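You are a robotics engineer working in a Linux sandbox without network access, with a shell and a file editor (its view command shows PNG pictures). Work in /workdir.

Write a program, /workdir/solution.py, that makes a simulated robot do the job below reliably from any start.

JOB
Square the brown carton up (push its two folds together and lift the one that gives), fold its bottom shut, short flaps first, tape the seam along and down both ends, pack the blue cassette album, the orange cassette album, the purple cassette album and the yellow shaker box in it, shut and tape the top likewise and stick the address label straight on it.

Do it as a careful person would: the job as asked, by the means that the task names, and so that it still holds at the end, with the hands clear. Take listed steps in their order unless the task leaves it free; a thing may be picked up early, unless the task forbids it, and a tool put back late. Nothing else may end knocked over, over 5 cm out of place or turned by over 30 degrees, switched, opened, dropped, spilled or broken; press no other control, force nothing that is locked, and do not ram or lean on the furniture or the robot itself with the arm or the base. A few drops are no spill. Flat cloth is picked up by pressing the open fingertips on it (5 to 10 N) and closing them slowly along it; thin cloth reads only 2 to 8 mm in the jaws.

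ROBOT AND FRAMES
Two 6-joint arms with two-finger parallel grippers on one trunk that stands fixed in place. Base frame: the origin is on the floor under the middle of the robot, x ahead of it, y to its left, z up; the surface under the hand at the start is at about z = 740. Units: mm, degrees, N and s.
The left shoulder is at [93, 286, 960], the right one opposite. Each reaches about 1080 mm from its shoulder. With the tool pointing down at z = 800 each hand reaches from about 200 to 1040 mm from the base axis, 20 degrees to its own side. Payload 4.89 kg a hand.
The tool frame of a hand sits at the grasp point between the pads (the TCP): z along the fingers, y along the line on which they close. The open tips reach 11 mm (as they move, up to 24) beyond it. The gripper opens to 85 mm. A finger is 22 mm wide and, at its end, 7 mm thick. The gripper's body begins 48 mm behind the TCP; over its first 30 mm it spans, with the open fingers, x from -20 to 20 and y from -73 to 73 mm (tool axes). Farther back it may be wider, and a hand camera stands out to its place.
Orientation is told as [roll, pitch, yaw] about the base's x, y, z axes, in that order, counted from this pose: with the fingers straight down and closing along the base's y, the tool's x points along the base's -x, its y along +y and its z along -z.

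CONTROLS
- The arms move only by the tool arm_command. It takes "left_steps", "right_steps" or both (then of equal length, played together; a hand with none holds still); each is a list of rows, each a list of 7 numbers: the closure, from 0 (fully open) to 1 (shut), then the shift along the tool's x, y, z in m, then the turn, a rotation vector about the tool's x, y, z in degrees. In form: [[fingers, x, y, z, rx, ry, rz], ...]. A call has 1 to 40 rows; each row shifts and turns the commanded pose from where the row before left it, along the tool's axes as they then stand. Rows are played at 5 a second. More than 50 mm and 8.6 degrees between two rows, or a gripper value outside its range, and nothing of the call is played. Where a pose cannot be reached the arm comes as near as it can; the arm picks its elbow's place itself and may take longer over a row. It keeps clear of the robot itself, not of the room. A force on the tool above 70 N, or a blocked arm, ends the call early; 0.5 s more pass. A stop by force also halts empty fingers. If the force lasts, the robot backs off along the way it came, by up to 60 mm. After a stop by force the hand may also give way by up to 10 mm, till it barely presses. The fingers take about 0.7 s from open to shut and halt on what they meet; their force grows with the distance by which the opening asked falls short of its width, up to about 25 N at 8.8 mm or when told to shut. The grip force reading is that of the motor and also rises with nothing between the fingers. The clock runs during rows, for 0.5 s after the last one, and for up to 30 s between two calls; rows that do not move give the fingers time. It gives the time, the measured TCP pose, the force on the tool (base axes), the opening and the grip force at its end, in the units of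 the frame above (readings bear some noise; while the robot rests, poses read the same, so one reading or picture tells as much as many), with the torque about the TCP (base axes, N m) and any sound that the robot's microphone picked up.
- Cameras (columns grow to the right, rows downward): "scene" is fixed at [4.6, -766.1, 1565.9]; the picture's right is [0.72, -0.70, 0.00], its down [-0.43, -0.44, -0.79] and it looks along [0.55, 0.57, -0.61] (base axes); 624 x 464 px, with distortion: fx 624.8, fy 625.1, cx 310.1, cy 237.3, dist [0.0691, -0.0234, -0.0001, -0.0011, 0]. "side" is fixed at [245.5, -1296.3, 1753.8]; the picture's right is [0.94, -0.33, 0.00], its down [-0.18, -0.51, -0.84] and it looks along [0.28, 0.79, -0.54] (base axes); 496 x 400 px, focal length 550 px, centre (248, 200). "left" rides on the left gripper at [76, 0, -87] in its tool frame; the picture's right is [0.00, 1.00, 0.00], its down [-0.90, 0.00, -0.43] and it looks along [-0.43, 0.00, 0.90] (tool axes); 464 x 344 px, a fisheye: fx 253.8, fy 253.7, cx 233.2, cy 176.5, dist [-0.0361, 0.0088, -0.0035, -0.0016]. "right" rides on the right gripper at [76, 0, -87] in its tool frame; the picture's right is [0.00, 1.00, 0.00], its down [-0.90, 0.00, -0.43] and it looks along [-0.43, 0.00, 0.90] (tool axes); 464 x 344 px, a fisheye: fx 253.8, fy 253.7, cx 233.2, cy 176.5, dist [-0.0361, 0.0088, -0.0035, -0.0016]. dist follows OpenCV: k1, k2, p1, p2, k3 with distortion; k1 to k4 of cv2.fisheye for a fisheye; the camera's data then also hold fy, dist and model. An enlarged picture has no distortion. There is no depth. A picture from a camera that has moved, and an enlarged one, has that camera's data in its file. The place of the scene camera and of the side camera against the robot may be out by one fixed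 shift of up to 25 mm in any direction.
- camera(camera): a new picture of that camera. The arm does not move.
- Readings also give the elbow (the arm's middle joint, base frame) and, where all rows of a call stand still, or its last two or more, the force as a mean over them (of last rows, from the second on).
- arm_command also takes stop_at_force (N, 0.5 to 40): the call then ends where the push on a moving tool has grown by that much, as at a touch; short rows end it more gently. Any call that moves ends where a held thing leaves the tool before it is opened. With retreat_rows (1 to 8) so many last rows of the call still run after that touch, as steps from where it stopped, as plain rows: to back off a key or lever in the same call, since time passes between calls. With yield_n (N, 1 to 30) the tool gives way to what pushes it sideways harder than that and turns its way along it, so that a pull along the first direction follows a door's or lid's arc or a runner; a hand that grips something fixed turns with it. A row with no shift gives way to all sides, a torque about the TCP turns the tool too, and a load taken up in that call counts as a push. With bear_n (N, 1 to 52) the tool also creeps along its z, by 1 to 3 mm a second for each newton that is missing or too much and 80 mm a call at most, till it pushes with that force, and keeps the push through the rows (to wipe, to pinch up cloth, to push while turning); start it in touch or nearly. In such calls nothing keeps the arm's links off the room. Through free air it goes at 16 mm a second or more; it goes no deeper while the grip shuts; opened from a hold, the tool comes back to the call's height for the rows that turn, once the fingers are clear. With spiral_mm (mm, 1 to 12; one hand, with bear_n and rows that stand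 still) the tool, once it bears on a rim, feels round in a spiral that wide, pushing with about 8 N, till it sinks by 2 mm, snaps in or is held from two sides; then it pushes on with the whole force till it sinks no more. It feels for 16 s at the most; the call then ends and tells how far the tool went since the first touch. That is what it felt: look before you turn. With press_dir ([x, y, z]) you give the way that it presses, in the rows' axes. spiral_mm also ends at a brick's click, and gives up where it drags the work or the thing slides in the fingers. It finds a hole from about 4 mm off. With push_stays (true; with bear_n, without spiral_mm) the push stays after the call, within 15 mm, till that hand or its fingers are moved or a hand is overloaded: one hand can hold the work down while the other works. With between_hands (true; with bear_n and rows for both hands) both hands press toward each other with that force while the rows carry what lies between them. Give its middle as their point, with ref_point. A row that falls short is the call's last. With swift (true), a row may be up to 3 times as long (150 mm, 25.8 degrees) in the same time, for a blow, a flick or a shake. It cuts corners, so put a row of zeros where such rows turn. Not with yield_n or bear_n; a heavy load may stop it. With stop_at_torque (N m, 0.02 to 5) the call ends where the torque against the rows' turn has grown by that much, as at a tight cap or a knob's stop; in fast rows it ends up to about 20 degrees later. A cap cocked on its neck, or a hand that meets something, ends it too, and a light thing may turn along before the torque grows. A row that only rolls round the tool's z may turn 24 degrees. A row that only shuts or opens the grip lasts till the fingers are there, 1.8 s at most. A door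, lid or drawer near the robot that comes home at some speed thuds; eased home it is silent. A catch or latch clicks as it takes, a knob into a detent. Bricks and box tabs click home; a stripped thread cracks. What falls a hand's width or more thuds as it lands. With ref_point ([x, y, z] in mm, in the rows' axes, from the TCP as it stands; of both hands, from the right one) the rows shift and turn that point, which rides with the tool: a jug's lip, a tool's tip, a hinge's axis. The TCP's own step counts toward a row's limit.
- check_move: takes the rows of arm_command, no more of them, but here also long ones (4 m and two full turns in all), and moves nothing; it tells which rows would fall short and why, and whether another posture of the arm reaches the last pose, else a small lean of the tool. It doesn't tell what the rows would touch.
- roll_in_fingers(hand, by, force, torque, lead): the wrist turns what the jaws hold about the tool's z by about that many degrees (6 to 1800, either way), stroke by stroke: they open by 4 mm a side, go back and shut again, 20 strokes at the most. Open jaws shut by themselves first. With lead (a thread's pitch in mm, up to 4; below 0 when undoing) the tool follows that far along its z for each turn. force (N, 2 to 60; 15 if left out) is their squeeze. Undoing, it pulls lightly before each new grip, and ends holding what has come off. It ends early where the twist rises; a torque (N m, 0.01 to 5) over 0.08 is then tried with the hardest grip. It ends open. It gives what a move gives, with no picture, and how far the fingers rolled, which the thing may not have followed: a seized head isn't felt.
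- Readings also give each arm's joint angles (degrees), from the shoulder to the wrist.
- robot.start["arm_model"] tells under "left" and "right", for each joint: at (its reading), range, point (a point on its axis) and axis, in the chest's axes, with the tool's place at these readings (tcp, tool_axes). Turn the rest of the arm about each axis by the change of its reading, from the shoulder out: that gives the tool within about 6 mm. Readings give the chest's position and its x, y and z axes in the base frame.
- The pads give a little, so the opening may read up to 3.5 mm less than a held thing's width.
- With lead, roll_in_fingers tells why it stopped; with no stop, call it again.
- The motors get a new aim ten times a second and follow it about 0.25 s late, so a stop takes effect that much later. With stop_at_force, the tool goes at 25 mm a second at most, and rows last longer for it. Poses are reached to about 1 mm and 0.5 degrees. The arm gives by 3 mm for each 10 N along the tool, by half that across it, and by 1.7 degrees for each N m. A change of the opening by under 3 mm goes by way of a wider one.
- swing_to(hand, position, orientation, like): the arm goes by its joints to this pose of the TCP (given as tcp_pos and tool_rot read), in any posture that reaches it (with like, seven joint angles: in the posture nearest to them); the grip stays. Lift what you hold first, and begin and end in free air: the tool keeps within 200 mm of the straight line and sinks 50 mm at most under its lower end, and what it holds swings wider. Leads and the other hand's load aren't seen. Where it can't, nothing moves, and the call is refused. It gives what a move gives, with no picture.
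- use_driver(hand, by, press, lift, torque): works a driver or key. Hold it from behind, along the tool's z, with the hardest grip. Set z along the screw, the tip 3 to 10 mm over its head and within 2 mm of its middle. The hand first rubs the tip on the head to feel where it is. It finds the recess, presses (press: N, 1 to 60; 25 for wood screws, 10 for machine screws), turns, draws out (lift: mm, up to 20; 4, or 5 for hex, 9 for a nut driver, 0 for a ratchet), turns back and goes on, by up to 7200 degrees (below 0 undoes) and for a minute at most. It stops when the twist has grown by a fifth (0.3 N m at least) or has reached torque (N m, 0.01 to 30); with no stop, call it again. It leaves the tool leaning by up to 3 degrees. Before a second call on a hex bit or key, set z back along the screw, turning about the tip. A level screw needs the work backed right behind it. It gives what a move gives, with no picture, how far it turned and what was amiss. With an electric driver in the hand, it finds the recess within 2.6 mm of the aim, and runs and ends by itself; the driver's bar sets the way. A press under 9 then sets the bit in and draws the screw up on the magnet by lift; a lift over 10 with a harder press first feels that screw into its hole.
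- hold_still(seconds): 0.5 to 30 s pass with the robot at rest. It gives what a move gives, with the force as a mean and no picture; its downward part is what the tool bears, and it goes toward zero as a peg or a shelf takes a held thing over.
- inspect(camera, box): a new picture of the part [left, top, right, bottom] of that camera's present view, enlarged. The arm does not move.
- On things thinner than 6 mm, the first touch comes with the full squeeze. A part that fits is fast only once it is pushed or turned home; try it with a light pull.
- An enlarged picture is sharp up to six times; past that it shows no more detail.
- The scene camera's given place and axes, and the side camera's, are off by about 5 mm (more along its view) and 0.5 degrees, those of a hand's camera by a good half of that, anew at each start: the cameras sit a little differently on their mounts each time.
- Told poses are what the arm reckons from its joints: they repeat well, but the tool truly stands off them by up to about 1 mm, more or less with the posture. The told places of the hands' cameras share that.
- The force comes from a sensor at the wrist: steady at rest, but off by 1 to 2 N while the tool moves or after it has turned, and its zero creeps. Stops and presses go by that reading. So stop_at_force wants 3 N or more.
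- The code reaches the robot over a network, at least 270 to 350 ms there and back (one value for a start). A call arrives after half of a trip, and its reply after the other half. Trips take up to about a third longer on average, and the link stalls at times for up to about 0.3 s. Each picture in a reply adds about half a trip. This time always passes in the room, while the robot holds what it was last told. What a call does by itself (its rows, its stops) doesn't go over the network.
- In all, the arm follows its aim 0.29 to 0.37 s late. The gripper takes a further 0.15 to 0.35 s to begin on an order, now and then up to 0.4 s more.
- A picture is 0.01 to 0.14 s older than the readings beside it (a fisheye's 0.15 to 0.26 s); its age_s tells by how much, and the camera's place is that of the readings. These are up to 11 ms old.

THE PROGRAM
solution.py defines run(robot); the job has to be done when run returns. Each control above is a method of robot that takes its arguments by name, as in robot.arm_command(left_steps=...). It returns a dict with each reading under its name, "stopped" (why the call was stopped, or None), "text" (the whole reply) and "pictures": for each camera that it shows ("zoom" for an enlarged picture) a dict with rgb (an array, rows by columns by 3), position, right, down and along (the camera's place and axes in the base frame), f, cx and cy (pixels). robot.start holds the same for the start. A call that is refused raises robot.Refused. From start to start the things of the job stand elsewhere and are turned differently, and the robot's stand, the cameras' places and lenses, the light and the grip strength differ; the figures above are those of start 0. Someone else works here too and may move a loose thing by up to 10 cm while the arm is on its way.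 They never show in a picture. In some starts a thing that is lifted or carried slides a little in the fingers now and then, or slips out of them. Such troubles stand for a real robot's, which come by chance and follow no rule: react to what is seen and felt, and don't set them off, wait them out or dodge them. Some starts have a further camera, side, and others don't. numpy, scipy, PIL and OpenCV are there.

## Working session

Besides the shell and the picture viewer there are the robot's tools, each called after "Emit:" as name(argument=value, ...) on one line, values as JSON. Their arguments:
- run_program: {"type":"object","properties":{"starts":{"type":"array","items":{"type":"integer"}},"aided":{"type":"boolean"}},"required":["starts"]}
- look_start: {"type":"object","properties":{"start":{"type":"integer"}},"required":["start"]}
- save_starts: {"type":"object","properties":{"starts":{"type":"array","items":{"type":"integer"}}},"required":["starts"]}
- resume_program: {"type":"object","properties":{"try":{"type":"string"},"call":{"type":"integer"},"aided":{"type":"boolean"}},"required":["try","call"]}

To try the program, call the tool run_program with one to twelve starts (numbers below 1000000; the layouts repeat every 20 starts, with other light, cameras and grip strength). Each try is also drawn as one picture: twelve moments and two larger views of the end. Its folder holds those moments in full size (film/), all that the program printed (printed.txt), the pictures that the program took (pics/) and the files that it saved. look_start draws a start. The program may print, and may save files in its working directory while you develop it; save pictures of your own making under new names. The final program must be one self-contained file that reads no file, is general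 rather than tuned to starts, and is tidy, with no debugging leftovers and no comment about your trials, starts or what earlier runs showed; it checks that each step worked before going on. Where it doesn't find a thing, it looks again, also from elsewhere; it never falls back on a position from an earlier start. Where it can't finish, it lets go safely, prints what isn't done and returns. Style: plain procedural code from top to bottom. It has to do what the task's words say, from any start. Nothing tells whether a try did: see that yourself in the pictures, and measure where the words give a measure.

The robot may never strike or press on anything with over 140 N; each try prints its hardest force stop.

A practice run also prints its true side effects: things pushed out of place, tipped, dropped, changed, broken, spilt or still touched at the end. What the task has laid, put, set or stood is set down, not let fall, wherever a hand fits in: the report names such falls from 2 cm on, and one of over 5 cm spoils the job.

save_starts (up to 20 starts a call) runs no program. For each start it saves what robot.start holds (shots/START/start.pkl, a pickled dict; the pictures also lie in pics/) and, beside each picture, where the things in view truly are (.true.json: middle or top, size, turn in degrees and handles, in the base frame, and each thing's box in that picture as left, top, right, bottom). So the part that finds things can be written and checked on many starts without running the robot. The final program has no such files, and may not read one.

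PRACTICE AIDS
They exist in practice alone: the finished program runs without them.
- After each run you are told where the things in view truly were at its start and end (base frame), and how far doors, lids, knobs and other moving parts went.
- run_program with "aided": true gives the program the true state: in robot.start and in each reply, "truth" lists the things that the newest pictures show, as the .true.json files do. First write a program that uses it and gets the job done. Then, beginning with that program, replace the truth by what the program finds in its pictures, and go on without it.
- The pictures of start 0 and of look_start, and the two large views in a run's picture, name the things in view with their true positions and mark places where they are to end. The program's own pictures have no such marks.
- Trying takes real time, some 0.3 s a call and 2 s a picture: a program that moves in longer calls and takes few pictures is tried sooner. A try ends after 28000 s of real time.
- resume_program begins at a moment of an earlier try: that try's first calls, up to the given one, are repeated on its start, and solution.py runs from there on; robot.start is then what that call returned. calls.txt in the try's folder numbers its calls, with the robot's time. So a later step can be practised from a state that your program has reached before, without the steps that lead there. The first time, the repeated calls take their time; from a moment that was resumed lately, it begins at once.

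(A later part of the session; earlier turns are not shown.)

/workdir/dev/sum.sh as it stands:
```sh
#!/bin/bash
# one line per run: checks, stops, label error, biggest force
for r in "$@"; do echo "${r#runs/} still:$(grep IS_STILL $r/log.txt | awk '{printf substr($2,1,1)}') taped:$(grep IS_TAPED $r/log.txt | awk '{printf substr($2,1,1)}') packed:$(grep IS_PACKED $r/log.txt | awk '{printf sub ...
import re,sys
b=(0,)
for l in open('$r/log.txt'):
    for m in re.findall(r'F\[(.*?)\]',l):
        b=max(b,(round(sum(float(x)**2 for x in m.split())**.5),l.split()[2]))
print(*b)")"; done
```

Emit:
run_program(starts=[40,42,43,44,47,50,51,52,55,57])

```text
start 40: the program ran to its end; ended at 886 s after 340 calls; force stops 0; side effects: none; picture: runs/052_start40/film.png
truly, at the start (base frame, mm): brown carton middle [713.0, 32.0, 742.0], turned -109.0 degrees; blue cassette album middle [702.0, 277.0, 780.0], turned -88.0 degrees; brown carton inside top [673.0, 45.0, 821.0], turned -109.0 degrees; orange cassette album middle [776.0, 283.0, 780.0], turned -86.0 degrees; purple cassette album middle [850.0, 289.0, 780.0], turned -84.0 degrees; yellow shaker box middle [625.0, 261.0, 778.0], turned -82.0 degrees; address label middle [624.0, -338.0, 819.0], turned -90.0 degrees; label feeder middle [650.0, -338.0, 781.0], turned -90.0 degrees; brown carton right wall middle [651.0, -151.0, 744.0], turned to 2.0 degrees (shut 90.0, open 0.0); brown carton back wall middle [663.0, -115.0, 751.0], turned to 178.0 degrees (shut 90.0, open 0.0); brown carton right bottom flap middle [571.0, -124.0, 744.0], turned to -0.0 degrees (shut 90.0, open 0.0); brown carton back bottom flap middle [580.0, -87.0, 751.0], turned to 0.0 degrees (shut 90.0, open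 0.0); brown carton back top flap middle [746.0, -143.0, 751.0], turned to 0.0 degrees (shut 90.0, open 0.0); packing tray middle [709.0, -410.0, 744.0], turned -90.0 degrees; red tape gun middle [702.0, -476.0, 773.0], turned 0.0 degrees; order tray middle [742.0, 280.0, 746.0], turned -86.0 degrees
truly, at the end (base frame, mm): brown carton middle [598.0, -68.0, 790.0], turned 152.0 degrees; blue cassette album middle [702.0, -45.0, 783.0], turned -118.0 degrees; brown carton inside top [635.0, 2.0, 748.0], turned 152.0 degrees; orange cassette album middle [552.0, 36.0, 783.0], turned -117.0 degrees; purple cassette album middle [609.0, 6.0, 781.0], turned -117.0 degrees; yellow shaker box middle [660.0, -9.0, 780.0], turned -27.0 degrees; address label middle [617.0, -30.0, 840.0], turned -118.0 degrees; label feeder middle [650.0, -338.0, 781.0], turned -90.0 degrees; red tape gun middle [696.0, -475.0, 773.0], turned -1.0 degrees; packing tray middle [709.0, -410.0, 744.0], turned -90.0 degrees; order tray middle [742.0, 280.0, 746.0], turned -86.0 degrees; brown carton right top flap middle [564.0, 41.0, 834.0], turned to 89.7 degrees (shut 90.0, open 0.0)
truly, parts that move: brown carton right wall turns from 90 (shut) to 0 (open) degrees: 2 at the start, 2 to 120.5 on the way, 87.5 at the end; brown carton back wall turns from 90 (shut) to 0 (open) degrees: 178 at the start, 59.5 to 178 on the way, 92.5 at the end; brown carton right bottom flap turns from 90 (shut) to 0 (open) degrees: -0 at the start, -0.4 to 90.1 on the way, 89.7 at the end; brown carton back bottom flap turns from 90 (shut) to 0 (open) degrees: 0 at the start, -0.7 to 90 on the way, 90 at the end; brown carton back top flap turns from 90 (shut) to 0 (open) degrees: 0 at the start,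 -2.2 to 90.3 on the way, 89.8 at the end; brown carton left bottom flap turns from 90 (shut) to 0 (open) degrees: 0 at the start, 0 to 90.2 on the way, 89.7 at the end; brown carton left wall turns from 90 (shut) to 0 (open) degrees: 2 at the start, 2 to 120.5 on the way, 87.5 at the end; brown carton right top flap turns from 90 (shut) to 0 (open) degrees: -0 at the start, -1.2 to 91.5 on the way, 89.7 at the end
calls 340 clock 886.0

start 42: the program ran to its end; ended at 912 s after 346 calls; force stops 0; side effects: none; picture: runs/052_start42/film.png
truly, at the start (base frame, mm): blue cassette album middle [748.0, 418.0, 780.0], turned 82.0 degrees; brown carton inside top [582.0, 156.0, 821.0], turned -95.0 degrees; orange cassette album middle [675.0, 425.0, 780.0], turned 84.0 degrees; purple cassette album middle [601.0, 432.0, 780.0], turned 86.0 degrees; yellow shaker box middle [827.0, 420.0, 778.0], turned 88.0 degrees; address label middle [558.0, -251.0, 819.0], turned -87.0 degrees; brown carton back bottom flap middle [523.0, 5.0, 751.0], turned to 0.0 degrees (shut 90.0, open 0.0); brown carton back wall middle [611.0, -2.0, 751.0], turned to 178.0 degrees (shut 90.0, open 0.0); brown carton right wall middle [608.0, -40.0, 744.0], turned to 2.0 degrees (shut 90.0, open 0.0); brown carton back top flap middle [698.0, -9.0, 751.0], turned to 0.0 degrees (shut 90.0, open 0.0); label feeder middle [584.0, -250.0, 781.0], turned -87.0 degrees; brown carton front bottom flap middle [536.0, 160.0, 742.0], turned to 0.0 degrees (shut 90.0, open 0.0); brown carton left bottom flap middle [543.0, 197.0, 748.0], turned to 0.0 degrees (shut 90.0, open 0.0); brown carton left wall middle [627.0, 190.0, 748.0], turned to 2.0 degrees (shut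 90.0, open 0.0); brown carton front top flap middle [711.0, 145.0, 742.0], turned to 0.0 degrees (shut 90.0, open 0.0); brown carton left top flap middle [710.0, 183.0, 748.0], turned to 0.0 degrees (shut 90.0, open 0.0)
truly, at the end (base frame, mm): brown carton middle [597.0, -9.0, 790.0], turned 152.0 degrees; blue cassette album middle [702.0, 13.0, 783.0], turned 62.0 degrees; brown carton inside top [634.0, 61.0, 748.0], turned 152.0 degrees; orange cassette album middle [551.0, 93.0, 783.0], turned 62.0 degrees; purple cassette album middle [608.0, 65.0, 781.0], turned 63.0 degrees; yellow shaker box middle [658.0, 49.0, 780.0], turned 153.0 degrees; address label middle [613.0, 29.0, 840.0], turned -118.0 degrees; red tape gun middle [637.0, -386.0, 773.0], turned 2.0 degrees; label feeder middle [584.0, -250.0, 781.0], turned -87.0 degrees; packing tray middle [647.0, -319.0, 744.0], turned -87.0 degrees; order tray middle [709.0, 422.0, 746.0], turned 84.0 degrees; brown carton right top flap middle [564.0, 100.0, 834.0], turned to 89.7 degrees (shut 90.0, open 0.0); brown carton back top flap middle [647.0, 99.0, 838.0], turned to 89.7 degrees (shut 90.0, open 0.0); brown carton right wall middle [528.0, 117.0, 790.0], turned to 87.5 degrees (shut 90.0, open 0.0); brown carton back wall middle [666.0, 134.0, 790.0], turned to 92.5 degrees (shut 90.0, open 0.0)
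truly, parts that move: brown carton back bottom flap turns from 90 (shut) to 0 (open) degrees: 0 at the start, -1.4 to 90 on the way, 90 at the end; brown carton back wall turns from 90 (shut) to 0 (open) degrees: 178 at the start, 58.9 to 178 on the way, 92.5 at the end; brown carton right wall turns from 90 (shut) to 0 (open) degrees: 2 at the start, 2 to 121.1 on the way, 87.5 at the end; brown carton back top flap turns from 90 (shut) to 0 (open) degrees: 0 at the start, -1.6 to 90.3 on the way, 89.7 at the end; brown carton front bottom flap turns from 90 (shut) to 0 (open) degrees: 0 at the start, -6.7 to 90.2 on the way, 90 at the end; brown carton left bottom flap turns from 90 (shut) to 0 (open) degrees: 0 at the start, -0.1 to 89.9 on the way, 89.7 at the end; brown carton left wall turns from 90 (shut) to 0 (open) degrees: 2 at the start, 2 to 121.1 on the way, 87.5 at the end; brown carton front top flap turns from 90 (shut) to 0 (open) degrees: 0 at the start, 0 to 90.3 on the way, 89.8 at the end
calls 346 clock 911.3

start 43: the program ran to its end; ended at 955 s after 358 calls; force stops 0; side effects: none; picture: runs/052_start43/film.png
truly, at the start (base frame, mm): blue cassette album middle [730.0, 383.0, 780.0], turned -7.0 degrees; brown carton inside top [636.0, 127.0, 821.0], turned -92.0 degrees; orange cassette album middle [736.0, 457.0, 780.0], turned -5.0 degrees; purple cassette album middle [742.0, 531.0, 780.0], turned -3.0 degrees; yellow shaker box middle [733.0, 305.0, 778.0], turned -1.0 degrees; address label middle [616.0, -229.0, 819.0], turned -89.0 degrees; brown carton back bottom flap middle [584.0, -25.0, 751.0], turned to 0.0 degrees (shut 90.0, open 0.0); brown carton right bottom flap middle [586.0,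 -63.0, 744.0], turned to -0.0 degrees (shut 90.0, open 0.0); label feeder middle [642.0, -228.0, 781.0], turned -89.0 degrees; brown carton back wall middle [671.0, -29.0, 751.0], turned to 178.0 degrees (shut 90.0, open 0.0); brown carton right wall middle [670.0, -67.0, 744.0], turned to 2.0 degrees (shut 90.0, open 0.0); order tray middle [733.0, 423.0, 746.0], turned -5.0 degrees; brown carton right top flap middle [753.0, -70.0, 744.0], turned to -0.0 degrees (shut 90.0, open 0.0); brown carton back top flap middle [759.0, -33.0, 751.0], turned to 0.0 degrees (shut 90.0, open 0.0); brown carton left bottom flap middle [596.0, 167.0, 748.0], turned to 0.0 degrees (shut 90.0, open 0.0); brown carton front bottom flap middle [590.0, 129.0, 742.0], turned to 0.0 degrees (shut 90.0, open 0.0)
truly, at the end (base frame, mm): brown carton middle [596.0, -20.0, 790.0], turned 152.0 degrees; blue cassette album middle [705.0, 1.0, 783.0], turned -118.0 degrees; brown carton inside top [633.0, 50.0, 748.0], turned 152.0 degrees; orange cassette album middle [553.0, 83.0, 783.0], turned -118.0 degrees; purple cassette album middle [611.0, 55.0, 781.0], turned -118.0 degrees; yellow shaker box middle [661.0, 38.0, 780.0], turned 62.0 degrees; address label middle [618.0, 17.0, 840.0], turned -118.0 degrees; label feeder middle [644.0, -228.0, 781.0], turned -89.0 degrees; red tape gun middle [698.0, -363.0, 773.0], turned 1.0 degrees; brown carton right top flap middle [565.0, 87.0, 834.0], turned to 89.7 degrees (shut 90.0, open 0.0); packing tray middle [704.0, -298.0, 744.0], turned -89.0 degrees; order tray middle [733.0, 423.0, 746.0], turned -5.0 degrees; brown carton right wall middle [530.0, 105.0, 790.0], turned to 89.8 degrees (shut 90.0, open 0.0); brown carton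 back top flap middle [652.0, 86.0, 838.0], turned to 89.7 degrees (shut 90.0, open 0.0); brown carton back wall middle [670.0, 121.0, 790.0], turned to 90.2 degrees (shut 90.0, open 0.0)
truly, parts that move: brown carton back bottom flap turns from 90 (shut) to 0 (open) degrees: 0 at the start, -1.5 to 90.3 on the way, 90 at the end; brown carton right bottom flap turns from 90 (shut) to 0 (open) degrees: -0 at the start, -3 to 90 on the way, 89.7 at the end; brown carton back wall turns from 90 (shut) to 0 (open) degrees: 178 at the start, 59.5 to 178 on the way, 90.2 at the end; brown carton right wall turns from 90 (shut) to 0 (open) degrees: 2 at the start, 2 to 120.5 on the way, 89.8 at the end; brown carton right top flap turns from 90 (shut) to 0 (open) degrees: -0 at the start, -1 to 91 on the way, 89.7 at the end; brown carton back top flap turns from 90 (shut) to 0 (open) degrees: 0 at the start, -2.6 to 90.3 on the way, 89.7 at the end; brown carton left bottom flap turns from 90 (shut) to 0 (open) degrees: 0 at the start, -0.4 to 90.2 on the way, 89.7 at the end; brown carton front bottom flap turns from 90 (shut) to 0 (open) degrees: 0 at the start, -5.4 to 90.3 on the way, 90 at the end
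calls 358 clock 954.8

start 44: the program ran to its end; ended at 960 s after 365 calls; force stops 0; side effects: none; picture: runs/052_start44/film.png
truly, at the start (base frame, mm): brown carton middle [628.0, 69.0, 742.0], turned -94.0 degrees; blue cassette album middle [639.0, 325.0, 780.0], turned -83.0 degrees; brown carton inside top [586.0, 72.0, 821.0], turned -94.0 degrees; orange cassette album middle [712.0, 336.0, 780.0], turned -81.0 degrees; purple cassette album middle [785.0, 348.0, 780.0], turned -79.0 degrees; yellow shaker box middle [563.0, 303.0, 778.0], turned -77.0 degrees; address label middle [559.0, -272.0, 819.0], turned -92.0 degrees; brown carton back wall middle [617.0, -85.0, 751.0], turned to 178.0 degrees (shut 90.0, open 0.0); label feeder middle [585.0, -273.0, 781.0], turned -92.0 degrees; brown carton back top flap middle [705.0, -91.0, 751.0], turned to 0.0 degrees (shut 90.0, open 0.0); brown carton back bottom flap middle [530.0, -80.0, 751.0], turned to 0.0 degrees (shut 90.0, open 0.0); packing tray middle [642.0, -347.0, 744.0], turned -92.0 degrees; brown carton front top flap middle [715.0, 63.0, 742.0], turned to 0.0 degrees (shut 90.0, open 0.0); brown carton front bottom flap middle [540.0, 75.0, 742.0], turned to 0.0 degrees (shut 90.0, open 0.0); brown carton left wall middle [630.0, 107.0, 748.0], turned to 2.0 degrees (shut 90.0, open 0.0); red tape gun middle [634.0, -412.0, 773.0], turned -2.0 degrees
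truly, at the end (base frame, mm): brown carton middle [599.0, -61.0, 790.0], turned 152.0 degrees; blue cassette album middle [704.0, -39.0, 783.0], turned -118.0 degrees; brown carton inside top [636.0, 9.0, 748.0], turned 152.0 degrees; orange cassette album middle [554.0, 43.0, 783.0], turned -117.0 degrees; purple cassette album middle [612.0, 12.0, 781.0], turned -116.0 degrees; yellow shaker box middle [663.0, -2.0, 780.0], turned -26.0 degrees; address label middle [617.0, -24.0, 840.0], turned -118.0 degrees; label feeder middle [585.0, -273.0, 781.0], turned -92.0 degrees; red tape gun middle [626.0, -412.0, 773.0], turned -3.0 degrees; packing tray middle [642.0, -347.0, 744.0], turned -92.0 degrees; order tray middle [678.0, 331.0, 746.0], turned -81.0 degrees; brown carton right top flap middle [566.0, 48.0, 834.0], turned to 89.7 degrees (shut 90.0, open 0.0); brown carton right wall middle [530.0, 65.0, 790.0], turned to 87.5 degrees (shut 90.0, open 0.0)
truly, parts that move: brown carton back wall turns from 90 (shut) to 0 (open) degrees: 178 at the start, 59.7 to 178 on the way, 92.5 at the end; brown carton back top flap turns from 90 (shut) to 0 (open) degrees: 0 at the start, -2.3 to 90.3 on the way, 89.8 at the end; brown carton back bottom flap turns from 90 (shut) to 0 (open) degrees: 0 at the start, -1.1 to 90 on the way, 90 at the end; brown carton front top flap turns from 90 (shut) to 0 (open) degrees: 0 at the start, 0 to 90.2 on the way, 89.9 at the end; brown carton front bottom flap turns from 90 (shut) to 0 (open) degrees: 0 at the start, -7 to 90.1 on the way, 90 at the end; brown carton left wall turns from 90 (shut) to 0 (open) degrees: 2 at the start, 2 to 120.3 on the way, 87.5 at the end; brown carton left bottom flap turns from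 90 (shut) to 0 (open) degrees: 0 at the start, 0 to 89.8 on the way, 89.7 at the end; brown carton left top flap turns from 90 (shut) to 0 (open) degrees: 0 at the start, -1.5 to 90.1 on the way, 89.7 at the end
calls 365 clock 959.7

start 47: the program ran to its end; ended at 891 s after 340 calls; force stops 0; side effects: none; picture: runs/052_start47/film.png
truly, at the start (base frame, mm): brown carton middle [681.0, 222.0, 742.0], turned -75.0 degrees; blue cassette album middle [836.0, 476.0, 780.0], turned -100.0 degrees; brown carton inside top [640.0, 211.0, 821.0], turned -75.0 degrees; orange cassette album middle [909.0, 465.0, 780.0], turned -98.0 degrees; purple cassette album middle [982.0, 455.0, 780.0], turned -96.0 degrees; yellow shaker box middle [757.0, 477.0, 778.0], turned -94.0 degrees; address label middle [637.0, -171.0, 819.0], turned -89.0 degrees; label feeder middle [663.0, -171.0, 781.0], turned -89.0 degrees; brown carton right bottom flap middle [650.0, 15.0, 744.0], turned to -0.0 degrees (shut 90.0, open 0.0); brown carton back bottom flap middle [636.0, 50.0, 751.0], turned to 0.0 degrees (shut 90.0, open 0.0); brown carton left bottom flap middle [590.0, 237.0, 748.0], turned to 0.0 degrees (shut 90.0, open 0.0); brown carton right wall middle [731.0, 36.0, 744.0], turned to 2.0 degrees (shut 90.0, open 0.0); brown carton back wall middle [721.0, 73.0, 751.0], turned to 178.0 degrees (shut 90.0, open 0.0); brown carton left wall middle [671.0, 259.0, 748.0], turned to 2.0 degrees (shut 90.0, open 0.0); brown carton front bottom flap middle [596.0, 200.0, 742.0], turned to 0.0 degrees (shut 90.0, open 0.0); packing tray middle [723.0, -242.0, 744.0], turned -89.0 degrees
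truly, at the end (base frame, mm): brown carton middle [597.0, 20.0, 790.0], turned 152.0 degrees; blue cassette album middle [703.0, 42.0, 783.0], turned -118.0 degrees; brown carton inside top [634.0, 90.0, 748.0], turned 152.0 degrees; orange cassette album middle [553.0, 122.0, 783.0], turned -117.0 degrees; purple cassette album middle [608.0, 93.0, 781.0], turned 63.0 degrees; yellow shaker box middle [661.0, 79.0, 780.0], turned -27.0 degrees; address label middle [617.0, 57.0, 840.0], turned -118.0 degrees; brown carton right top flap middle [564.0, 128.0, 834.0], turned to 89.7 degrees (shut 90.0, open 0.0); red tape gun middle [698.0, -321.0, 773.0], turned 4.0 degrees; brown carton back top flap middle [649.0, 127.0, 838.0], turned to 89.8 degrees (shut 90.0, open 0.0); brown carton right wall middle [529.0, 146.0, 790.0], turned to 88.2 degrees (shut 90.0, open 0.0); label feeder middle [663.0, -171.0, 781.0], turned -89.0 degrees; brown carton back wall middle [667.0, 162.0, 790.0], turned to 91.8 degrees (shut 90.0, open 0.0); packing tray middle [723.0, -242.0, 744.0], turned -89.0 degrees; brown carton front top flap middle [616.0, 55.0, 838.0], turned to 89.8 degrees (shut 90.0, open 0.0)
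truly, parts that move: brown carton right bottom flap turns from 90 (shut) to 0 (open) degrees: -0 at the start, -1.8 to 90 on the way, 89.7 at the end; brown carton back bottom flap turns from 90 (shut) to 0 (open) degrees: 0 at the start, -0.8 to 90.3 on the way, 90 at the end; brown carton left bottom flap turns from 90 (shut) to 0 (open) degrees: 0 at the start, -0.2 to 90.3 on the way, 89.7 at the end; brown carton right wall turns from 90 (shut) to 0 (open) degrees: 2 at the start, 2 to 120.4 on the way, 88.2 at the end; brown carton back wall turns from 90 (shut) to 0 (open) degrees: 178 at the start, 59.6 to 178 on the way, 91.8 at the end; brown carton left wall turns from 90 (shut) to 0 (open) degrees: 2 at the start, 2 to 120.4 on the way, 88.2 at the end; brown carton front bottom flap turns from 90 (shut) to 0 (open) degrees: 0 at the start, -6.4 to 90.3 on the way, 90 at the end; brown carton left top flap turns from 90 (shut) to 0 (open) degrees: 0 at the start, -1.5 to 90.5 on the way, 89.7 at the end
calls 340 clock 890.9

start 50: the program ran to its end; ended at 946 s after 360 calls; force stops 0; side effects: none; picture: runs/052_start50/film.png
truly, at the start (base frame, mm): brown carton middle [633.0, 189.0, 742.0], turned -89.0 degrees; blue cassette album middle [646.0, 544.0, 780.0], turned 142.0 degrees; brown carton inside top [591.0, 188.0, 821.0], turned -89.0 degrees; orange cassette album middle [603.0, 483.0, 780.0], turned 144.0 degrees; purple cassette album middle [560.0, 423.0, 780.0], turned 146.0 degrees; yellow shaker box middle [684.0, 613.0, 778.0], turned 148.0 degrees; address label middle [576.0, -169.0, 819.0], turned -90.0 degrees; brown carton back bottom flap middle [548.0, 32.0, 751.0], turned to 0.0 degrees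 (shut 90.0, open 0.0); brown carton right bottom flap middle [553.0, -5.0, 744.0], turned to -0.0 degrees (shut 90.0, open 0.0); order tray middle [623.0, 511.0, 746.0], turned 144.0 degrees; brown carton back wall middle [636.0, 34.0, 751.0], turned to 178.0 degrees (shut 90.0, open 0.0); brown carton right wall middle [637.0, -4.0, 744.0], turned to 2.0 degrees (shut 90.0, open 0.0); brown carton front bottom flap middle [546.0, 187.0, 742.0], turned to 0.0 degrees (shut 90.0, open 0.0); label feeder middle [602.0, -169.0, 781.0], turned -90.0 degrees; brown carton left bottom flap middle [549.0, 225.0, 748.0], turned to 0.0 degrees (shut 90.0, open 0.0); brown carton back top flap middle [724.0, 35.0, 751.0], turned to 0.0 degrees (shut 90.0, open 0.0)
truly, at the end (base frame, mm): brown carton middle [597.0, 20.0, 790.0], turned 152.0 degrees; blue cassette album middle [702.0, 42.0, 783.0], turned 62.0 degrees; brown carton inside top [634.0, 90.0, 748.0], turned 152.0 degrees; orange cassette album middle [553.0, 123.0, 783.0], turned 63.0 degrees; purple cassette album middle [611.0, 95.0, 781.0], turned 63.0 degrees; yellow shaker box middle [661.0, 79.0, 780.0], turned 153.0 degrees; address label middle [615.0, 58.0, 840.0], turned -118.0 degrees; red tape gun middle [653.0, -303.0, 773.0], turned 3.0 degrees; brown carton right top flap middle [564.0, 129.0, 834.0], turned to 89.7 degrees (shut 90.0, open 0.0); order tray middle [623.0, 511.0, 746.0], turned 144.0 degrees; brown carton back top flap middle [649.0, 128.0, 838.0], turned to 89.8 degrees (shut 90.0, open 0.0); brown carton right wall middle [529.0, 147.0, 790.0], turned to 88.1 degrees (shut 90.0, open 0.0); label feeder middle [602.0, -169.0, 781.0], turned -90.0 degrees; packing tray middle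 [662.0, -240.0, 744.0], turned -90.0 degrees; brown carton back wall middle [667.0, 163.0, 790.0], turned to 91.9 degrees (shut 90.0, open 0.0); brown carton front top flap middle [615.0, 55.0, 838.0], turned to 89.8 degrees (shut 90.0, open 0.0)
truly, parts that move: brown carton back bottom flap turns from 90 (shut) to 0 (open) degrees: 0 at the start, -0.4 to 90.2 on the way, 90 at the end; brown carton right bottom flap turns from 90 (shut) to 0 (open) degrees: -0 at the start, -1.6 to 90 on the way, 89.7 at the end; brown carton back wall turns from 90 (shut) to 0 (open) degrees: 178 at the start, 59.5 to 178 on the way, 91.9 at the end; brown carton right wall turns from 90 (shut) to 0 (open) degrees: 2 at the start, 2 to 120.5 on the way, 88.1 at the end; brown carton front bottom flap turns from 90 (shut) to 0 (open) degrees: 0 at the start, -6.7 to 90.3 on the way, 90 at the end; brown carton left bottom flap turns from 90 (shut) to 0 (open) degrees: 0 at the start, -0.4 to 90.2 on the way, 89.7 at the end; brown carton back top flap turns from 90 (shut) to 0 (open) degrees: 0 at the start, -2.8 to 90.3 on the way, 89.8 at the end; brown carton left wall turns from 90 (shut) to 0 (open) degrees: 2 at the start, 2 to 120.5 on the way, 88.1 at the end
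calls 360 clock 946.1

start 51: the program ran to its end; ended at 956 s after 365 calls; force stops 0; side effects: none; picture: runs/052_start51/film.png
truly, at the start (base frame, mm): brown carton middle [519.0, 128.0, 742.0], turned -90.0 degrees; blue cassette album middle [558.0, 404.0, 780.0], turned -9.0 degrees; brown carton inside top [477.0, 128.0, 821.0], turned -90.0 degrees; orange cassette album middle [567.0, 477.0, 780.0], turned -7.0 degrees; purple cassette album middle [576.0, 550.0, 780.0], turned -5.0 degrees; yellow shaker box middle [559.0, 325.0, 778.0], turned -3.0 degrees; address label middle [475.0, -221.0, 819.0], turned -88.0 degrees; order tray middle [563.0, 443.0, 746.0], turned -7.0 degrees; brown carton back wall middle [520.0, -27.0, 751.0], turned to 178.0 degrees (shut 90.0, open 0.0); brown carton back top flap middle [607.0, -27.0, 751.0], turned to 0.0 degrees (shut 90.0, open 0.0); brown carton back bottom flap middle [432.0, -27.0, 751.0], turned to 0.0 degrees (shut 90.0, open 0.0); label feeder middle [501.0, -220.0, 781.0], turned -88.0 degrees; brown carton front top flap middle [607.0, 128.0, 742.0], turned to 0.0 degrees (shut 90.0, open 0.0); brown carton left wall middle [519.0, 166.0, 748.0], turned to 2.0 degrees (shut 90.0, open 0.0); brown carton left top flap middle [603.0, 166.0, 748.0], turned to 0.0 degrees (shut 90.0, open 0.0); brown carton left bottom flap middle [436.0, 166.0, 748.0], turned to 0.0 degrees (shut 90.0, open 0.0)
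truly, at the end (base frame, mm): brown carton middle [515.0, -7.0, 790.0], turned 152.0 degrees; blue cassette album middle [623.0, 17.0, 783.0], turned -118.0 degrees; brown carton inside top [552.0, 63.0, 748.0], turned 152.0 degrees; orange cassette album middle [469.0, 96.0, 783.0], turned 63.0 degrees; purple cassette album middle [529.0, 65.0, 781.0], turned 63.0 degrees; yellow shaker box middle [579.0, 51.0, 780.0], turned 63.0 degrees; address label middle [535.0, 30.0, 840.0], turned -119.0 degrees; red tape gun middle [552.0, -357.0, 773.0], turned 0.0 degrees; order tray middle [563.0, 443.0, 746.0], turned -7.0 degrees; label feeder middle [502.0, -220.0, 781.0], turned -88.0 degrees; packing tray middle [562.0, -290.0, 744.0], turned -88.0 degrees; brown carton back top flap middle [568.0, 100.0, 838.0], turned to 89.7 degrees (shut 90.0, open 0.0); brown carton right top flap middle [483.0, 100.0, 834.0], turned to 89.7 degrees (shut 90.0, open 0.0); brown carton back wall middle [586.0, 135.0, 790.0], turned to 91.1 degrees (shut 90.0, open 0.0); brown carton right wall middle [447.0, 118.0, 790.0], turned to 88.9 degrees (shut 90.0, open 0.0); purple patch plug middle [788.0, -478.0, 751.0], turned -90.0 degrees
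truly, parts that move: brown carton back wall turns from 90 (shut) to 0 (open) degrees: 178 at the start, 59.9 to 178 on the way, 91.1 at the end; brown carton back top flap turns from 90 (shut) to 0 (open) degrees: 0 at the start, -1.4 to 90.3 on the way, 89.7 at the end; brown carton back bottom flap turns from 90 (shut) to 0 (open) degrees: 0 at the start, -1.5 to 90.2 on the way, 90 at the end; brown carton front top flap turns from 90 (shut) to 0 (open) degrees: 0 at the start, -0.3 to 90.3 on the way, 89.8 at the end; brown carton left wall turns from 90 (shut) to 0 (open) degrees: 2 at the start, 2 to 120.1 on the way, 88.9 at the end; brown carton left top flap turns from 90 (shut) to 0 (open) degrees: 0 at the start, -1.3 to 90.2 on the way, 89.7 at the end; brown carton left bottom flap turns from 90 (shut) to 0 (open) degrees: 0 at the start, -0.7 to 90.1 on the way, 89.7 at the end; brown carton right top flap turns from 90 (shut) to 0 (open) degrees: -0 at the start, -1.9 to 90.8 on the way, 89.7 at the end
calls 365 clock 956.2

start 52: the program ran to its end; ended at 667 s after 261 calls; force stops 0; side effects: to shaker broken; picture: runs/052_start52/film.png
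truly, at the start (base frame, mm): blue cassette album middle [600.0, 306.0, 780.0], turned -89.0 degrees; brown carton inside top [573.0, 25.0, 821.0], turned -99.0 degrees; orange cassette album middle [674.0, 310.0, 780.0], turned -87.0 degrees; purple cassette album middle [748.0, 314.0, 780.0], turned -85.0 degrees; yellow shaker box middle [523.0, 292.0, 778.0], turned -83.0 degrees; address label middle [507.0, -328.0, 819.0], turned -92.0 degrees; brown carton back wall middle [589.0, -134.0, 751.0], turned to 178.0 degrees (shut 90.0, open 0.0); brown carton back top flap middle [676.0, -148.0, 751.0], turned to 0.0 degrees (shut 90.0, open 0.0); brown carton right wall middle [583.0, -172.0, 744.0], turned to 2.0 degrees (shut 90.0, open 0.0); brown carton right top flap middle [666.0, -185.0, 744.0], turned to -0.0 degrees (shut 90.0, open 0.0); label feeder middle [533.0, -328.0, 781.0], turned -92.0 degrees; brown carton back bottom flap middle [503.0, -120.0, 751.0], turned to 0.0 degrees (shut 90.0, open 0.0); brown carton right bottom flap middle [501.0, -158.0, 744.0], turned to -0.0 degrees (shut 90.0, open 0.0); order tray middle [640.0, 308.0, 746.0], turned -87.0 degrees; carton leaflet middle [904.0, -93.0, 873.0], turned -86.0 degrees; brown carton front top flap middle [701.0, 4.0, 742.0], turned to 0.0 degrees (shut 90.0, open 0.0)
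truly, at the end (base frame, mm): brown carton middle [570.0, -71.0, 790.0], turned 152.0 degrees; blue cassette album middle [675.0, -47.0, 783.0], turned -118.0 degrees; brown carton inside top [607.0, 0.0, 748.0], turned 152.0 degrees; orange cassette album middle [523.0, 32.0, 783.0], turned -117.0 degrees; purple cassette album middle [580.0, 3.0, 782.0], turned -117.0 degrees; yellow shaker box middle [522.0, 292.0, 778.0], turned -83.0 degrees; address label middle [507.0, -328.0, 819.0], turned -92.0 degrees; label feeder middle [533.0, -328.0, 781.0], turned -92.0 degrees; red tape gun middle [581.0, -468.0, 773.0], turned -2.0 degrees; packing tray middle [590.0, -402.0, 744.0], turned -92.0 degrees; order tray middle [640.0, 308.0, 746.0], turned -87.0 degrees; brown carton front top flap middle [569.0, -71.0, 877.0], turned to 0.2 degrees (shut 90.0, open 0.0); brown carton back top flap middle [639.0, 73.0, 878.0], turned to -1.3 degrees (shut 90.0, open 0.0); brown carton right top flap middle [500.0, 55.0, 874.0], turned to -0.9 degrees (shut 90.0, open 0.0); brown carton left top flap middle [708.0, -54.0, 874.0], turned to -0.9 degrees (shut 90.0, open 0.0)
truly, parts that move: brown carton back wall turns from 90 (shut) to 0 (open) degrees: 178 at the start, 58.9 to 178 on the way, 92.2 at the end; brown carton back top flap turns from 90 (shut) to 0 (open) degrees: 0 at the start, -1.3 to 2.2 on the way, -1.3 at the end; brown carton right wall turns from 90 (shut) to 0 (open) degrees: 2 at the start, 2 to 121.1 on the way, 87.8 at the end; brown carton right top flap turns from 90 (shut) to 0 (open) degrees: -0 at the start, -0.9 to -0 on the way, -0.9 at the end; brown carton back bottom flap turns from 90 (shut) to 0 (open) degrees: 0 at the start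, -1.5 to 90.3 on the way, 89.8 at the end; brown carton right bottom flap turns from 90 (shut) to 0 (open) degrees: -0 at the start, -1.2 to 90.5 on the way, 89.7 at the end; brown carton front top flap turns from 90 (shut) to 0 (open) degrees: 0 at the start, -0.3 to 2 on the way, 0.2 at the end; brown carton left wall turns from 90 (shut) to 0 (open) degrees: 2 at the start, 2 to 121.1 on the way, 87.8 at the end
FAIL after call 258 ['do_job:1274', 'pack:1168', 'pick_item:1125']
Stopped: the yellow shaker could not be gripped. Not done: pack the four things, fold the top shut, tape the top, stick the label on.
calls 261 clock 666.5

start 55: the program ran to its end; ended at 903 s after 348 calls; force stops 0; side effects: none; picture: runs/052_start55/film.png
truly, at the start (base frame, mm): brown carton middle [610.0, 129.0, 742.0], turned -105.0 degrees; blue cassette album middle [581.0, 367.0, 780.0], turned -95.0 degrees; brown carton inside top [569.0, 141.0, 821.0], turned -105.0 degrees; orange cassette album middle [655.0, 364.0, 780.0], turned -93.0 degrees; purple cassette album middle [729.0, 360.0, 780.0], turned -91.0 degrees; yellow shaker box middle [503.0, 360.0, 778.0], turned -89.0 degrees; address label middle [508.0, -260.0, 819.0], turned -92.0 degrees; brown carton back wall middle [568.0, -20.0, 751.0], turned to 178.0 degrees (shut 90.0, open 0.0); brown carton right wall middle [558.0, -56.0, 744.0], turned to 2.0 degrees (shut 90.0, open 0.0); brown carton back bottom flap middle [484.0, 4.0, 751.0], turned to 0.0 degrees (shut 90.0, open 0.0); brown carton back top flap middle [653.0, -43.0, 751.0], turned to 0.0 degrees (shut 90.0, open 0.0); brown carton right bottom flap middle [478.0, -34.0, 744.0], turned to -0.0 degrees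 (shut 90.0, open 0.0); brown carton right top flap middle [639.0, -78.0, 744.0], turned to -0.0 degrees (shut 90.0, open 0.0); order tray middle [621.0, 365.0, 746.0], turned -93.0 degrees; label feeder middle [534.0, -261.0, 781.0], turned -92.0 degrees; brown carton front bottom flap middle [525.0, 153.0, 742.0], turned to 0.0 degrees (shut 90.0, open 0.0)
truly, at the end (base frame, mm): brown carton middle [569.0, -29.0, 790.0], turned 152.0 degrees; blue cassette album middle [674.0, -9.0, 783.0], turned -118.0 degrees; brown carton inside top [606.0, 41.0, 748.0], turned 152.0 degrees; orange cassette album middle [525.0, 72.0, 783.0], turned -118.0 degrees; purple cassette album middle [582.0, 45.0, 781.0], turned -118.0 degrees; yellow shaker box middle [633.0, 27.0, 780.0], turned -27.0 degrees; address label middle [589.0, 9.0, 840.0], turned -118.0 degrees; red tape gun middle [578.0, -401.0, 773.0], turned -3.0 degrees; label feeder middle [534.0, -261.0, 781.0], turned -92.0 degrees; packing tray middle [590.0, -335.0, 744.0], turned -92.0 degrees; order tray middle [621.0, 365.0, 746.0], turned -93.0 degrees; brown carton right top flap middle [537.0, 77.0, 834.0], turned to 89.7 degrees (shut 90.0, open 0.0); brown carton back top flap middle [623.0, 77.0, 838.0], turned to 89.8 degrees (shut 90.0, open 0.0); brown carton right wall middle [502.0, 96.0, 790.0], turned to 89.5 degrees (shut 90.0, open 0.0); brown carton back wall middle [642.0, 112.0, 790.0], turned to 90.5 degrees (shut 90.0, open 0.0)
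truly, parts that move: brown carton back wall turns from 90 (shut) to 0 (open) degrees: 178 at the start, 59.4 to 178 on the way, 90.5 at the end; brown carton right wall turns from 90 (shut) to 0 (open) degrees: 2 at the start, 2 to 120.6 on the way, 89.5 at the end; brown carton back bottom flap turns from 90 (shut) to 0 (open) degrees: 0 at the start, -0.6 to 90.2 on the way, 90 at the end; brown carton back top flap turns from 90 (shut) to 0 (open) degrees: 0 at the start, -2.9 to 90.3 on the way, 89.8 at the end; brown carton right bottom flap turns from 90 (shut) to 0 (open) degrees: -0 at the start, -1.2 to 90 on the way, 89.7 at the end; brown carton right top flap turns from 90 (shut) to 0 (open) degrees: -0 at the start, -0.7 to 92.4 on the way, 89.7 at the end; brown carton front bottom flap turns from 90 (shut) to 0 (open) degrees: 0 at the start, -5.7 to 90.3 on the way, 90 at the end; brown carton left wall turns from 90 (shut) to 0 (open) degrees: 2 at the start, 2 to 120.6 on the way, 89.5 at the end
calls 348 clock 903.0

start 57: the program ran to its end; ended at 974 s after 365 calls; force stops 0; side effects: none; picture: runs/052_start57/film.png
truly, at the start (base frame, mm): brown carton middle [520.0, 178.0, 742.0], turned -90.0 degrees; blue cassette album middle [608.0, 402.0, 780.0], turned 89.0 degrees; brown carton inside top [477.0, 178.0, 821.0], turned -90.0 degrees; orange cassette album middle [534.0, 402.0, 780.0], turned 91.0 degrees; purple cassette album middle [460.0, 401.0, 780.0], turned 93.0 degrees; yellow shaker box middle [686.0, 413.0, 778.0], turned 95.0 degrees; address label middle [474.0, -188.0, 819.0], turned -90.0 degrees; order tray middle [568.0, 402.0, 746.0], turned 91.0 degrees; brown carton left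 bottom flap middle [436.0, 216.0, 748.0], turned to 0.0 degrees (shut 90.0, open 0.0); brown carton back wall middle [520.0, 23.0, 751.0], turned to 178.0 degrees (shut 90.0, open 0.0); brown carton back top flap middle [607.0, 23.0, 751.0], turned to 0.0 degrees (shut 90.0, open 0.0); brown carton left wall middle [520.0, 216.0, 748.0], turned to 2.0 degrees (shut 90.0, open 0.0); brown carton back bottom flap middle [432.0, 23.0, 751.0], turned to 0.0 degrees (shut 90.0, open 0.0); brown carton front bottom flap middle [432.0, 178.0, 742.0], turned to 0.0 degrees (shut 90.0, open 0.0); brown carton left top flap middle [603.0, 216.0, 748.0], turned to 0.0 degrees (shut 90.0, open 0.0); label feeder middle [500.0, -188.0, 781.0], turned -90.0 degrees
truly, at the end (base frame, mm): brown carton middle [518.0, 1.0, 790.0], turned 152.0 degrees; blue cassette album middle [622.0, 22.0, 783.0], turned 61.0 degrees; brown carton inside top [555.0, 71.0, 748.0], turned 152.0 degrees; orange cassette album middle [473.0, 103.0, 783.0], turned 63.0 degrees; purple cassette album middle [529.0, 75.0, 781.0], turned 63.0 degrees; yellow shaker box middle [580.0, 60.0, 780.0], turned 153.0 degrees; address label middle [535.0, 39.0, 840.0], turned -118.0 degrees; red tape gun middle [550.0, -325.0, 773.0], turned -1.0 degrees; order tray middle [568.0, 402.0, 746.0], turned 91.0 degrees; packing tray middle [559.0, -260.0, 744.0], turned -90.0 degrees; label feeder middle [500.0, -188.0, 781.0], turned -90.0 degrees; brown carton back top flap middle [569.0, 109.0, 838.0], turned to 89.7 degrees (shut 90.0, open 0.0); brown carton right top flap middle [484.0, 110.0, 834.0], turned to 89.7 degrees (shut 90.0, open 0.0); brown carton back wall middle [587.0, 144.0, 790.0], turned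 to 91.9 degrees (shut 90.0, open 0.0); brown carton right wall middle [449.0, 127.0, 790.0], turned to 88.1 degrees (shut 90.0, open 0.0); purple patch plug middle [788.0, -429.0, 751.0], turned -90.0 degrees
truly, parts that move: brown carton left bottom flap turns from 90 (shut) to 0 (open) degrees: 0 at the start, -0.7 to 90 on the way, 89.7 at the end; brown carton back wall turns from 90 (shut) to 0 (open) degrees: 178 at the start, 59.6 to 178 on the way, 91.9 at the end; brown carton back top flap turns from 90 (shut) to 0 (open) degrees: 0 at the start, -2.6 to 90.3 on the way, 89.7 at the end; brown carton left wall turns from 90 (shut) to 0 (open) degrees: 2 at the start, 2 to 120.4 on the way, 88.1 at the end; brown carton back bottom flap turns from 90 (shut) to 0 (open) degrees: 0 at the start, -1.4 to 90.1 on the way, 90 at the end; brown carton front bottom flap turns from 90 (shut) to 0 (open) degrees: 0 at the start, -6.8 to 90.3 on the way, 90 at the end; brown carton left top flap turns from 90 (shut) to 0 (open) degrees: 0 at the start, -1.3 to 90.8 on the way, 89.7 at the end; brown carton front top flap turns from 90 (shut) to 0 (open) degrees: 0 at the start, -0.2 to 90.3 on the way, 89.8 at the end
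calls 365 clock 974.2
```

```bash
cd /workdir; dev/sum.sh runs/052* | sed 's/@steady[^,]*//g'; awk '/IS_PACKED/{c++} c>=3' runs/052_start52/log.txt | cut -c1-190 | grep -v " pic "
```

```text
052_start40 still:TTTTTTT taped:TT packed:TTTT none: left:95,257,  ok [617.1 -28.9] 152.0 s0.47 q1.00   maxF:28 open_carton:661<square_up:684
052_start42 still:TTTTTTT taped:TT packed:TTTT none: left:96,261,  ok [613.5  29.5] 151.6 s0.48 q1.00   maxF:34 open_carton:661<square_up:684
052_start43 still:TTTTTTFT taped:TT packed:TTTT none: left:106,269,  ok [618.9  18.3] 151.9 s0.46 q1.00   maxF:30 open_carton:661<square_up:684
052_start44 still:TTTTTTFT taped:TT packed:TTTT none: left:  ok [617.  -23.6] 152.1 s0.52 q1.00   maxF:30 open_carton:661<square_up:684
052_start47 still:TTTTTTT taped:TT packed:TTTT none: left:95,259,  ok [618.   57.6] 151.4 s0.49 q1.00   maxF:28 open_carton:661<square_up:684
052_start50 still:FTTTTTTFT taped:TT packed:TTTT none: left:  ok [614.7  58.2] 152.2 s0.47 q1.00   maxF:31 open_carton:661<square_up:684
052_start51 still:TTTTTTFT taped:TT packed:TTTT none: left:107,272,  ok [535.4  29.1] 151.2 s0.43 q1.00   maxF:30 open_carton:661<square_up:684
052_start52 still:TTTTTTTT taped:T packed:TTT none:purplealbum, left:120,  maxF:32 open_carton:661<square_up:684
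052_start55 still:TTTTTTFT taped:TT packed:TTTT none:purplealbum, left:96,261,  ok [588.9  10.1] 152.3 s0.44 q1.00   maxF:32 open_carton:661<square_up:684
052_start57 still:TTTTTTTFT taped:TT packed:TTTT none: left:107,180@pick_item:1120<pack:1168,277,  ok [534.4  39.5] 151.5 s0.49 q1.00   maxF:33 open_carton:661<square_up:684
   IS_PACKED True
226 579s find:510<pick_item:1113 l[578 291 960] F[ 0.5 -0.7 -3.4] o85.1
   LOC yellow shaker ok [523.1 291.8] 7.3 s0.91 q1.00  
229 586s pick_item:1116<pack:1168 l[523 292 852] F[ 0.8 -1.8 -5.9] o72.3
   IS_STILL_THERE True
231 589s pick_item:1117<pack:1168 l[523 292 807] F[ 0.  -0.4  0. ] o72.3
232 592s take:243<pick_item:1118 l[523 292 807] F[0.  0.1 0.3] o48.5
233 593s pick_item:1123<pack:1168 l[523 292 806] F[ 0.  -0.1  0. ] o72.3
234 595s pick_item:1124<pack:1168 l[523 292 907] F[ 0.   0.  -0.4] o72.3
235 600s find:510<pick_item:1113 l[577 291 960] F[-0.9  0.2  2.8] o85.1
   LOC yellow shaker ok [523.  291.6] 7.3 s0.90 q1.00  
238 607s pick_item:1116<pack:1168 l[524 292 852] F[-0.4 -0.4  0.2] o72.3
   IS_STILL_THERE True
239 610s pick_item:1117<pack:1168 l[523 292 807] F[0.1 0.3 0.5] o72.3
240 612s take:243<pick_item:1118 l[523 292 808] F[0.1 0.2 2.5] o47.9
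241 614s pick_item:1123<pack:1168 l[523 292 806] F[ 0.3  0.2 -0.2] o72.9
242 616s pick_item:1124<pack:1168 l[522 292 907] F[ 0.1  0.3 -0.3] o72.9
243 621s find:510<pick_item:1113 l[576 292 960] F[-0.4  1.   2.8] o85.1
   LOC yellow shaker ok [522.7 291.9] 7.1 s0.81 q1.00  
246 628s pick_item:1116<pack:1168 l[522 292 853] F[0.  0.4 0.2] o72.3
   IS_STILL_THERE True
247 631s pick_item:1117<pack:1168 l[523 292 806] F[-0.5  0.5 -0.1] o72.3
248 633s take:243<pick_item:1118 l[523 292 807] F[-0.3  0.3  2.7] o47.5
249 635s pick_item:1123<pack:1168 l[523 292 806] F[-0.1 -0.2 -0.4] o72.3
250 637s pick_item:1124<pack:1168 l[523 292 906] F[-0.2 -0.1 -0.3] o72.3
251 642s find:510<pick_item:1113 l[576 291 959] F[-1.   1.2  2.7] o85.1
   LOC yellow shaker ok [523.1 291.9] 6.9 s0.86 q1.00  
254 649s pick_item:1116<pack:1168 l[524 292 852] F[ 0.1  0.2 -0.2] o72.3
   IS_STILL_THERE True
255 652s pick_item:1117<pack:1168 l[523 292 807] F[ 0.1  0.  -0.2] o72.3
256 654s take:243<pick_item:1118 l[523 292 807] F[-0.3 -0.1  0. ] o47.5 heard: crack
257 656s pick_item:1123<pack:1168 l[523 292 807] F[-0.2  0.1  0.2] o72.3
258 658s pick_item:1124<pack:1168 l[522 292 907] F[-0.1 -0.5 -0.4] o72.3
== after call 258 line 1306 ['clear_hands:1292']
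259 660s let_go:253<clear_hands:1292 l[522 292 907] F[-0.6  0.1 -0.2] o85.1
260 661s let_go:253<clear_hands:1292 r[ 520 -400 1090] F[-2.   3.   1.7] o85.1
261 666s clear_hands:1293 l[ 522  400 1089] F[-1.3  0.3  3.2] o85.1 r[ 520 -400 1090] F[-1.2  3.1  2.4] o85.1
```

```bash
cd /workdir; for r in runs/052* runs/051* runs/046*; do echo "${r#runs/} $(grep -E ' take:' $r/log.txt | grep -o ' o[0-9.]*' | tr -d '\n' | tr -d o) | lifted $(grep -E 'place_item' $r/log.txt | grep -v let_go | grep -o ' o[0-9.]*' | tail -4 | tr -d '\n' | tr -d o)"; done; sed -n 230,234p runs/052_start52/calls.txt | cut -c1-300; awk '$1>=174 && $1<=196' runs/052_start57/log.txt | cut -c1-200 | grep -v " pic "; grep -n "LOC blue" runs/052_start57/log.txt
```

```text
052_start40  3.6 3.6 3.6 3.6 22.0 37.2 37.2 37.2 50.8 22.0 | lifted  50.8   58.9
052_start42  3.6 3.6 3.6 3.6 22.1 37.7 37.7 37.2 50.9 22.1 | lifted  50.9   58.8
052_start43  3.6 3.6 3.6 3.6 22.0 37.2 37.2 37.2 50.4 22.0 | lifted  50.4   59.2
052_start44  3.6 3.6 3.6 3.6 21.9 37.6 37.6 37.6 50.8 21.9 | lifted  50.8   59.2
052_start47  3.7 3.7 3.7 3.7 22.1 37.1 37.7 37.1 50.7 22.1 | lifted  50.7   58.8
052_start50  3.6 3.6 3.6 3.6 22.0 37.6 37.6 37.6 51.2 22.0 | lifted  51.2   59.2
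052_start51  3.6 3.6 3.6 3.6 21.9 37.2 37.2 37.2 50.7 21.9 | lifted  50.7   59.7
052_start52  3.6 3.6 3.6 3.6 22.1 37.3 37.3 37.3 48.5 47.9 47.5 47.5 | lifted  37.3   45.5
052_start55  3.6 3.6 3.6 3.6 22.1 37.2 37.2 37.2 50.7 22.1 | lifted  50.7   59.5
052_start57  3.6 3.6 3.6 3.6 21.9 37.2 37.6 37.2 37.2 50.8 21.9 | lifted  50.8   59.7
051_start13  3.6 3.6 3.6 3.6 22.0 37.6 37.2 37.6 50.8 22.0 | lifted  50.8   58.9
051_start19  3.5 3.5 3.5 3.5 22.0 37.6 37.6 37.6 51.3 22.0 | lifted  51.3   59.2
051_start3  3.6 3.6 3.6 3.6 22.0 37.2 37.2 37.6 50.8 22.0 | lifted  50.8   58.8
051_start32  3.5 3.5 3.5 3.5 22.1 37.1 37.1 37.1 | lifted  37.1   45.4
051_start38  3.6 3.6 3.6 3.6 22.1 37.2 37.2 37.2 50.9 22.1 | lifted  50.9   59.5
051_start6  3.6 3.6 3.6 3.6 22.1 37.7 37.7 37.7 51.1 22.1 | lifted  51.1   59.3
051_start8  3.7 3.7 3.7 3.7 22.1 37.1 37.1 37.1 50.7 22.1 | lifted  50.7   59.5
051_start9  3.6 3.6 3.6 3.6 22.0 37.6 37.6 37.6 51.1 22.0 | lifted  51.1   59.2
046_start1  3.6 3.6 3.6 3.6 22.1 37.2 37.2 37.2 50.7 22.1 | lifted  50.7   59.6
046_start10  3.6 3.6 3.6 3.6 22.0 37.6 37.6 37.6 51.1 22.0 | lifted  51.1   59.2
046_start12  3.6 3.6 3.6 3.6 22.1 37.2 | lifted  37.2   44.9
046_start14  3.6 3.6 3.6 3.6 22.0 37.2 37.2 37.2 50.8 22.0 | lifted  50.8   58.8
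046_start15  3.6 3.6 3.6 3.6 22.0 37.6 | lifted  37.6   44.8
046_start16  3.7 3.7 3.7 3.7 21.8 37.7 37.7 37.7 51.1 21.8 | lifted  51.1   59.2
046_start17  3.6 3.6 3.6 3.6 21.9 37.2 37.2 37.2 49.2 21.9 | lifted  49.2   59.1
046_start18  3.6 3.6 3.6 3.6 22.1 37.3 37.3 37.3 | lifted  37.3   45.5
046_start5  3.4 3.4 3.4 3.4 22.0 37.6 37.6 37.6 50.9 22.0 | lifted  50.9   58.9
046_start6  3.6 3.6 3.6 3.6 22.1 22.1 37.7 37.7 37.7 | lifted  37.7   45.1
046_start8  3.7 3.7 3.7 3.7 22.1 | lifted 
230 586.3 s camera
231 589.2 s arm_command
232 591.6 s arm_command
233 593.4 s arm_command
234 595.2 s arm_command
176 472s pick_item:1116<pack:1168 l[534 390 857] F[-0.1  0.2 -2.8] o58.8
178 476s pick_item:1117<pack:1168 l[534 392 812] F[ 0.   0.2 -0.3] o58.8
179 478s take:243<pick_item:1118 l[534 392 812] F[-0.1  0.  -0.2] o37.6
180 481s pick_item:1120<pack:1168 l[534 392 955] F[ 0.7  0.6 -1.4] o0.0 stopped in row 8 (left hand): the held thing left the tool; the commanded pose is now the measured one
181 486s find:510<pick_item:1113 l[587 391 964] F[-1.7 -1.2  8.4] o85.2
184 493s pick_item:1116<pack:1168 l[539 380 858] F[-0.3 -0.2 -0.6] o58.5
186 497s pick_item:1117<pack:1168 l[538 380 812] F[0.1 0.5 0.3] o58.5
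187 499s take:243<pick_item:1118 l[539 380 812] F[-0.1  0.5  0.1] o37.2
188 501s pick_item:1120<pack:1168 l[ 538  380 1028] F[ 0.4  0.  -1.9] o37.2
189 505s place_item:1139<pack:1169 l[ 532   58 1022] F[-0.4 -0.2  0.1] o37.2
190 514s place_item:1140<pack:1169 l[488  85 834] F[-0.7 -0.6 -1. ] o37.2
191 515s place_item:1140<pack:1169 l[487  85 829] F[ 0.1 -0.5 -2. ] o37.2
192 517s place_item:1141<pack:1169 l[486  86 822] F[ 0.1 -0.3  0.7] o37.2 stopped in row 5 (left hand): the force on the tool changed by as much as was asked; the commanded pose now lies on the row's 
193 519s let_go:253<place_item:1144 l[485  86 822] F[0.  0.3 0. ] o44.9
194 522s place_item:1145<pack:1169 l[ 532   59 1023] F[ 0.3 -0.4 -0.2] o44.9
195 526s bring_to:819<pack:1175 r[ 520 -400 1090] F[-6.5 -1.2 -0.6] o85.2
196 529s find:510<find_carton:533 l[ 579  118 1085] F[0.6 0.  0.4] o84.8
18:   LOC blue album ok [607.6 402.6] 88.5 s0.36 q0.99  
177:   LOC blue album ok [607.5 403. ] 88.3 s0.27 q1.00  
```

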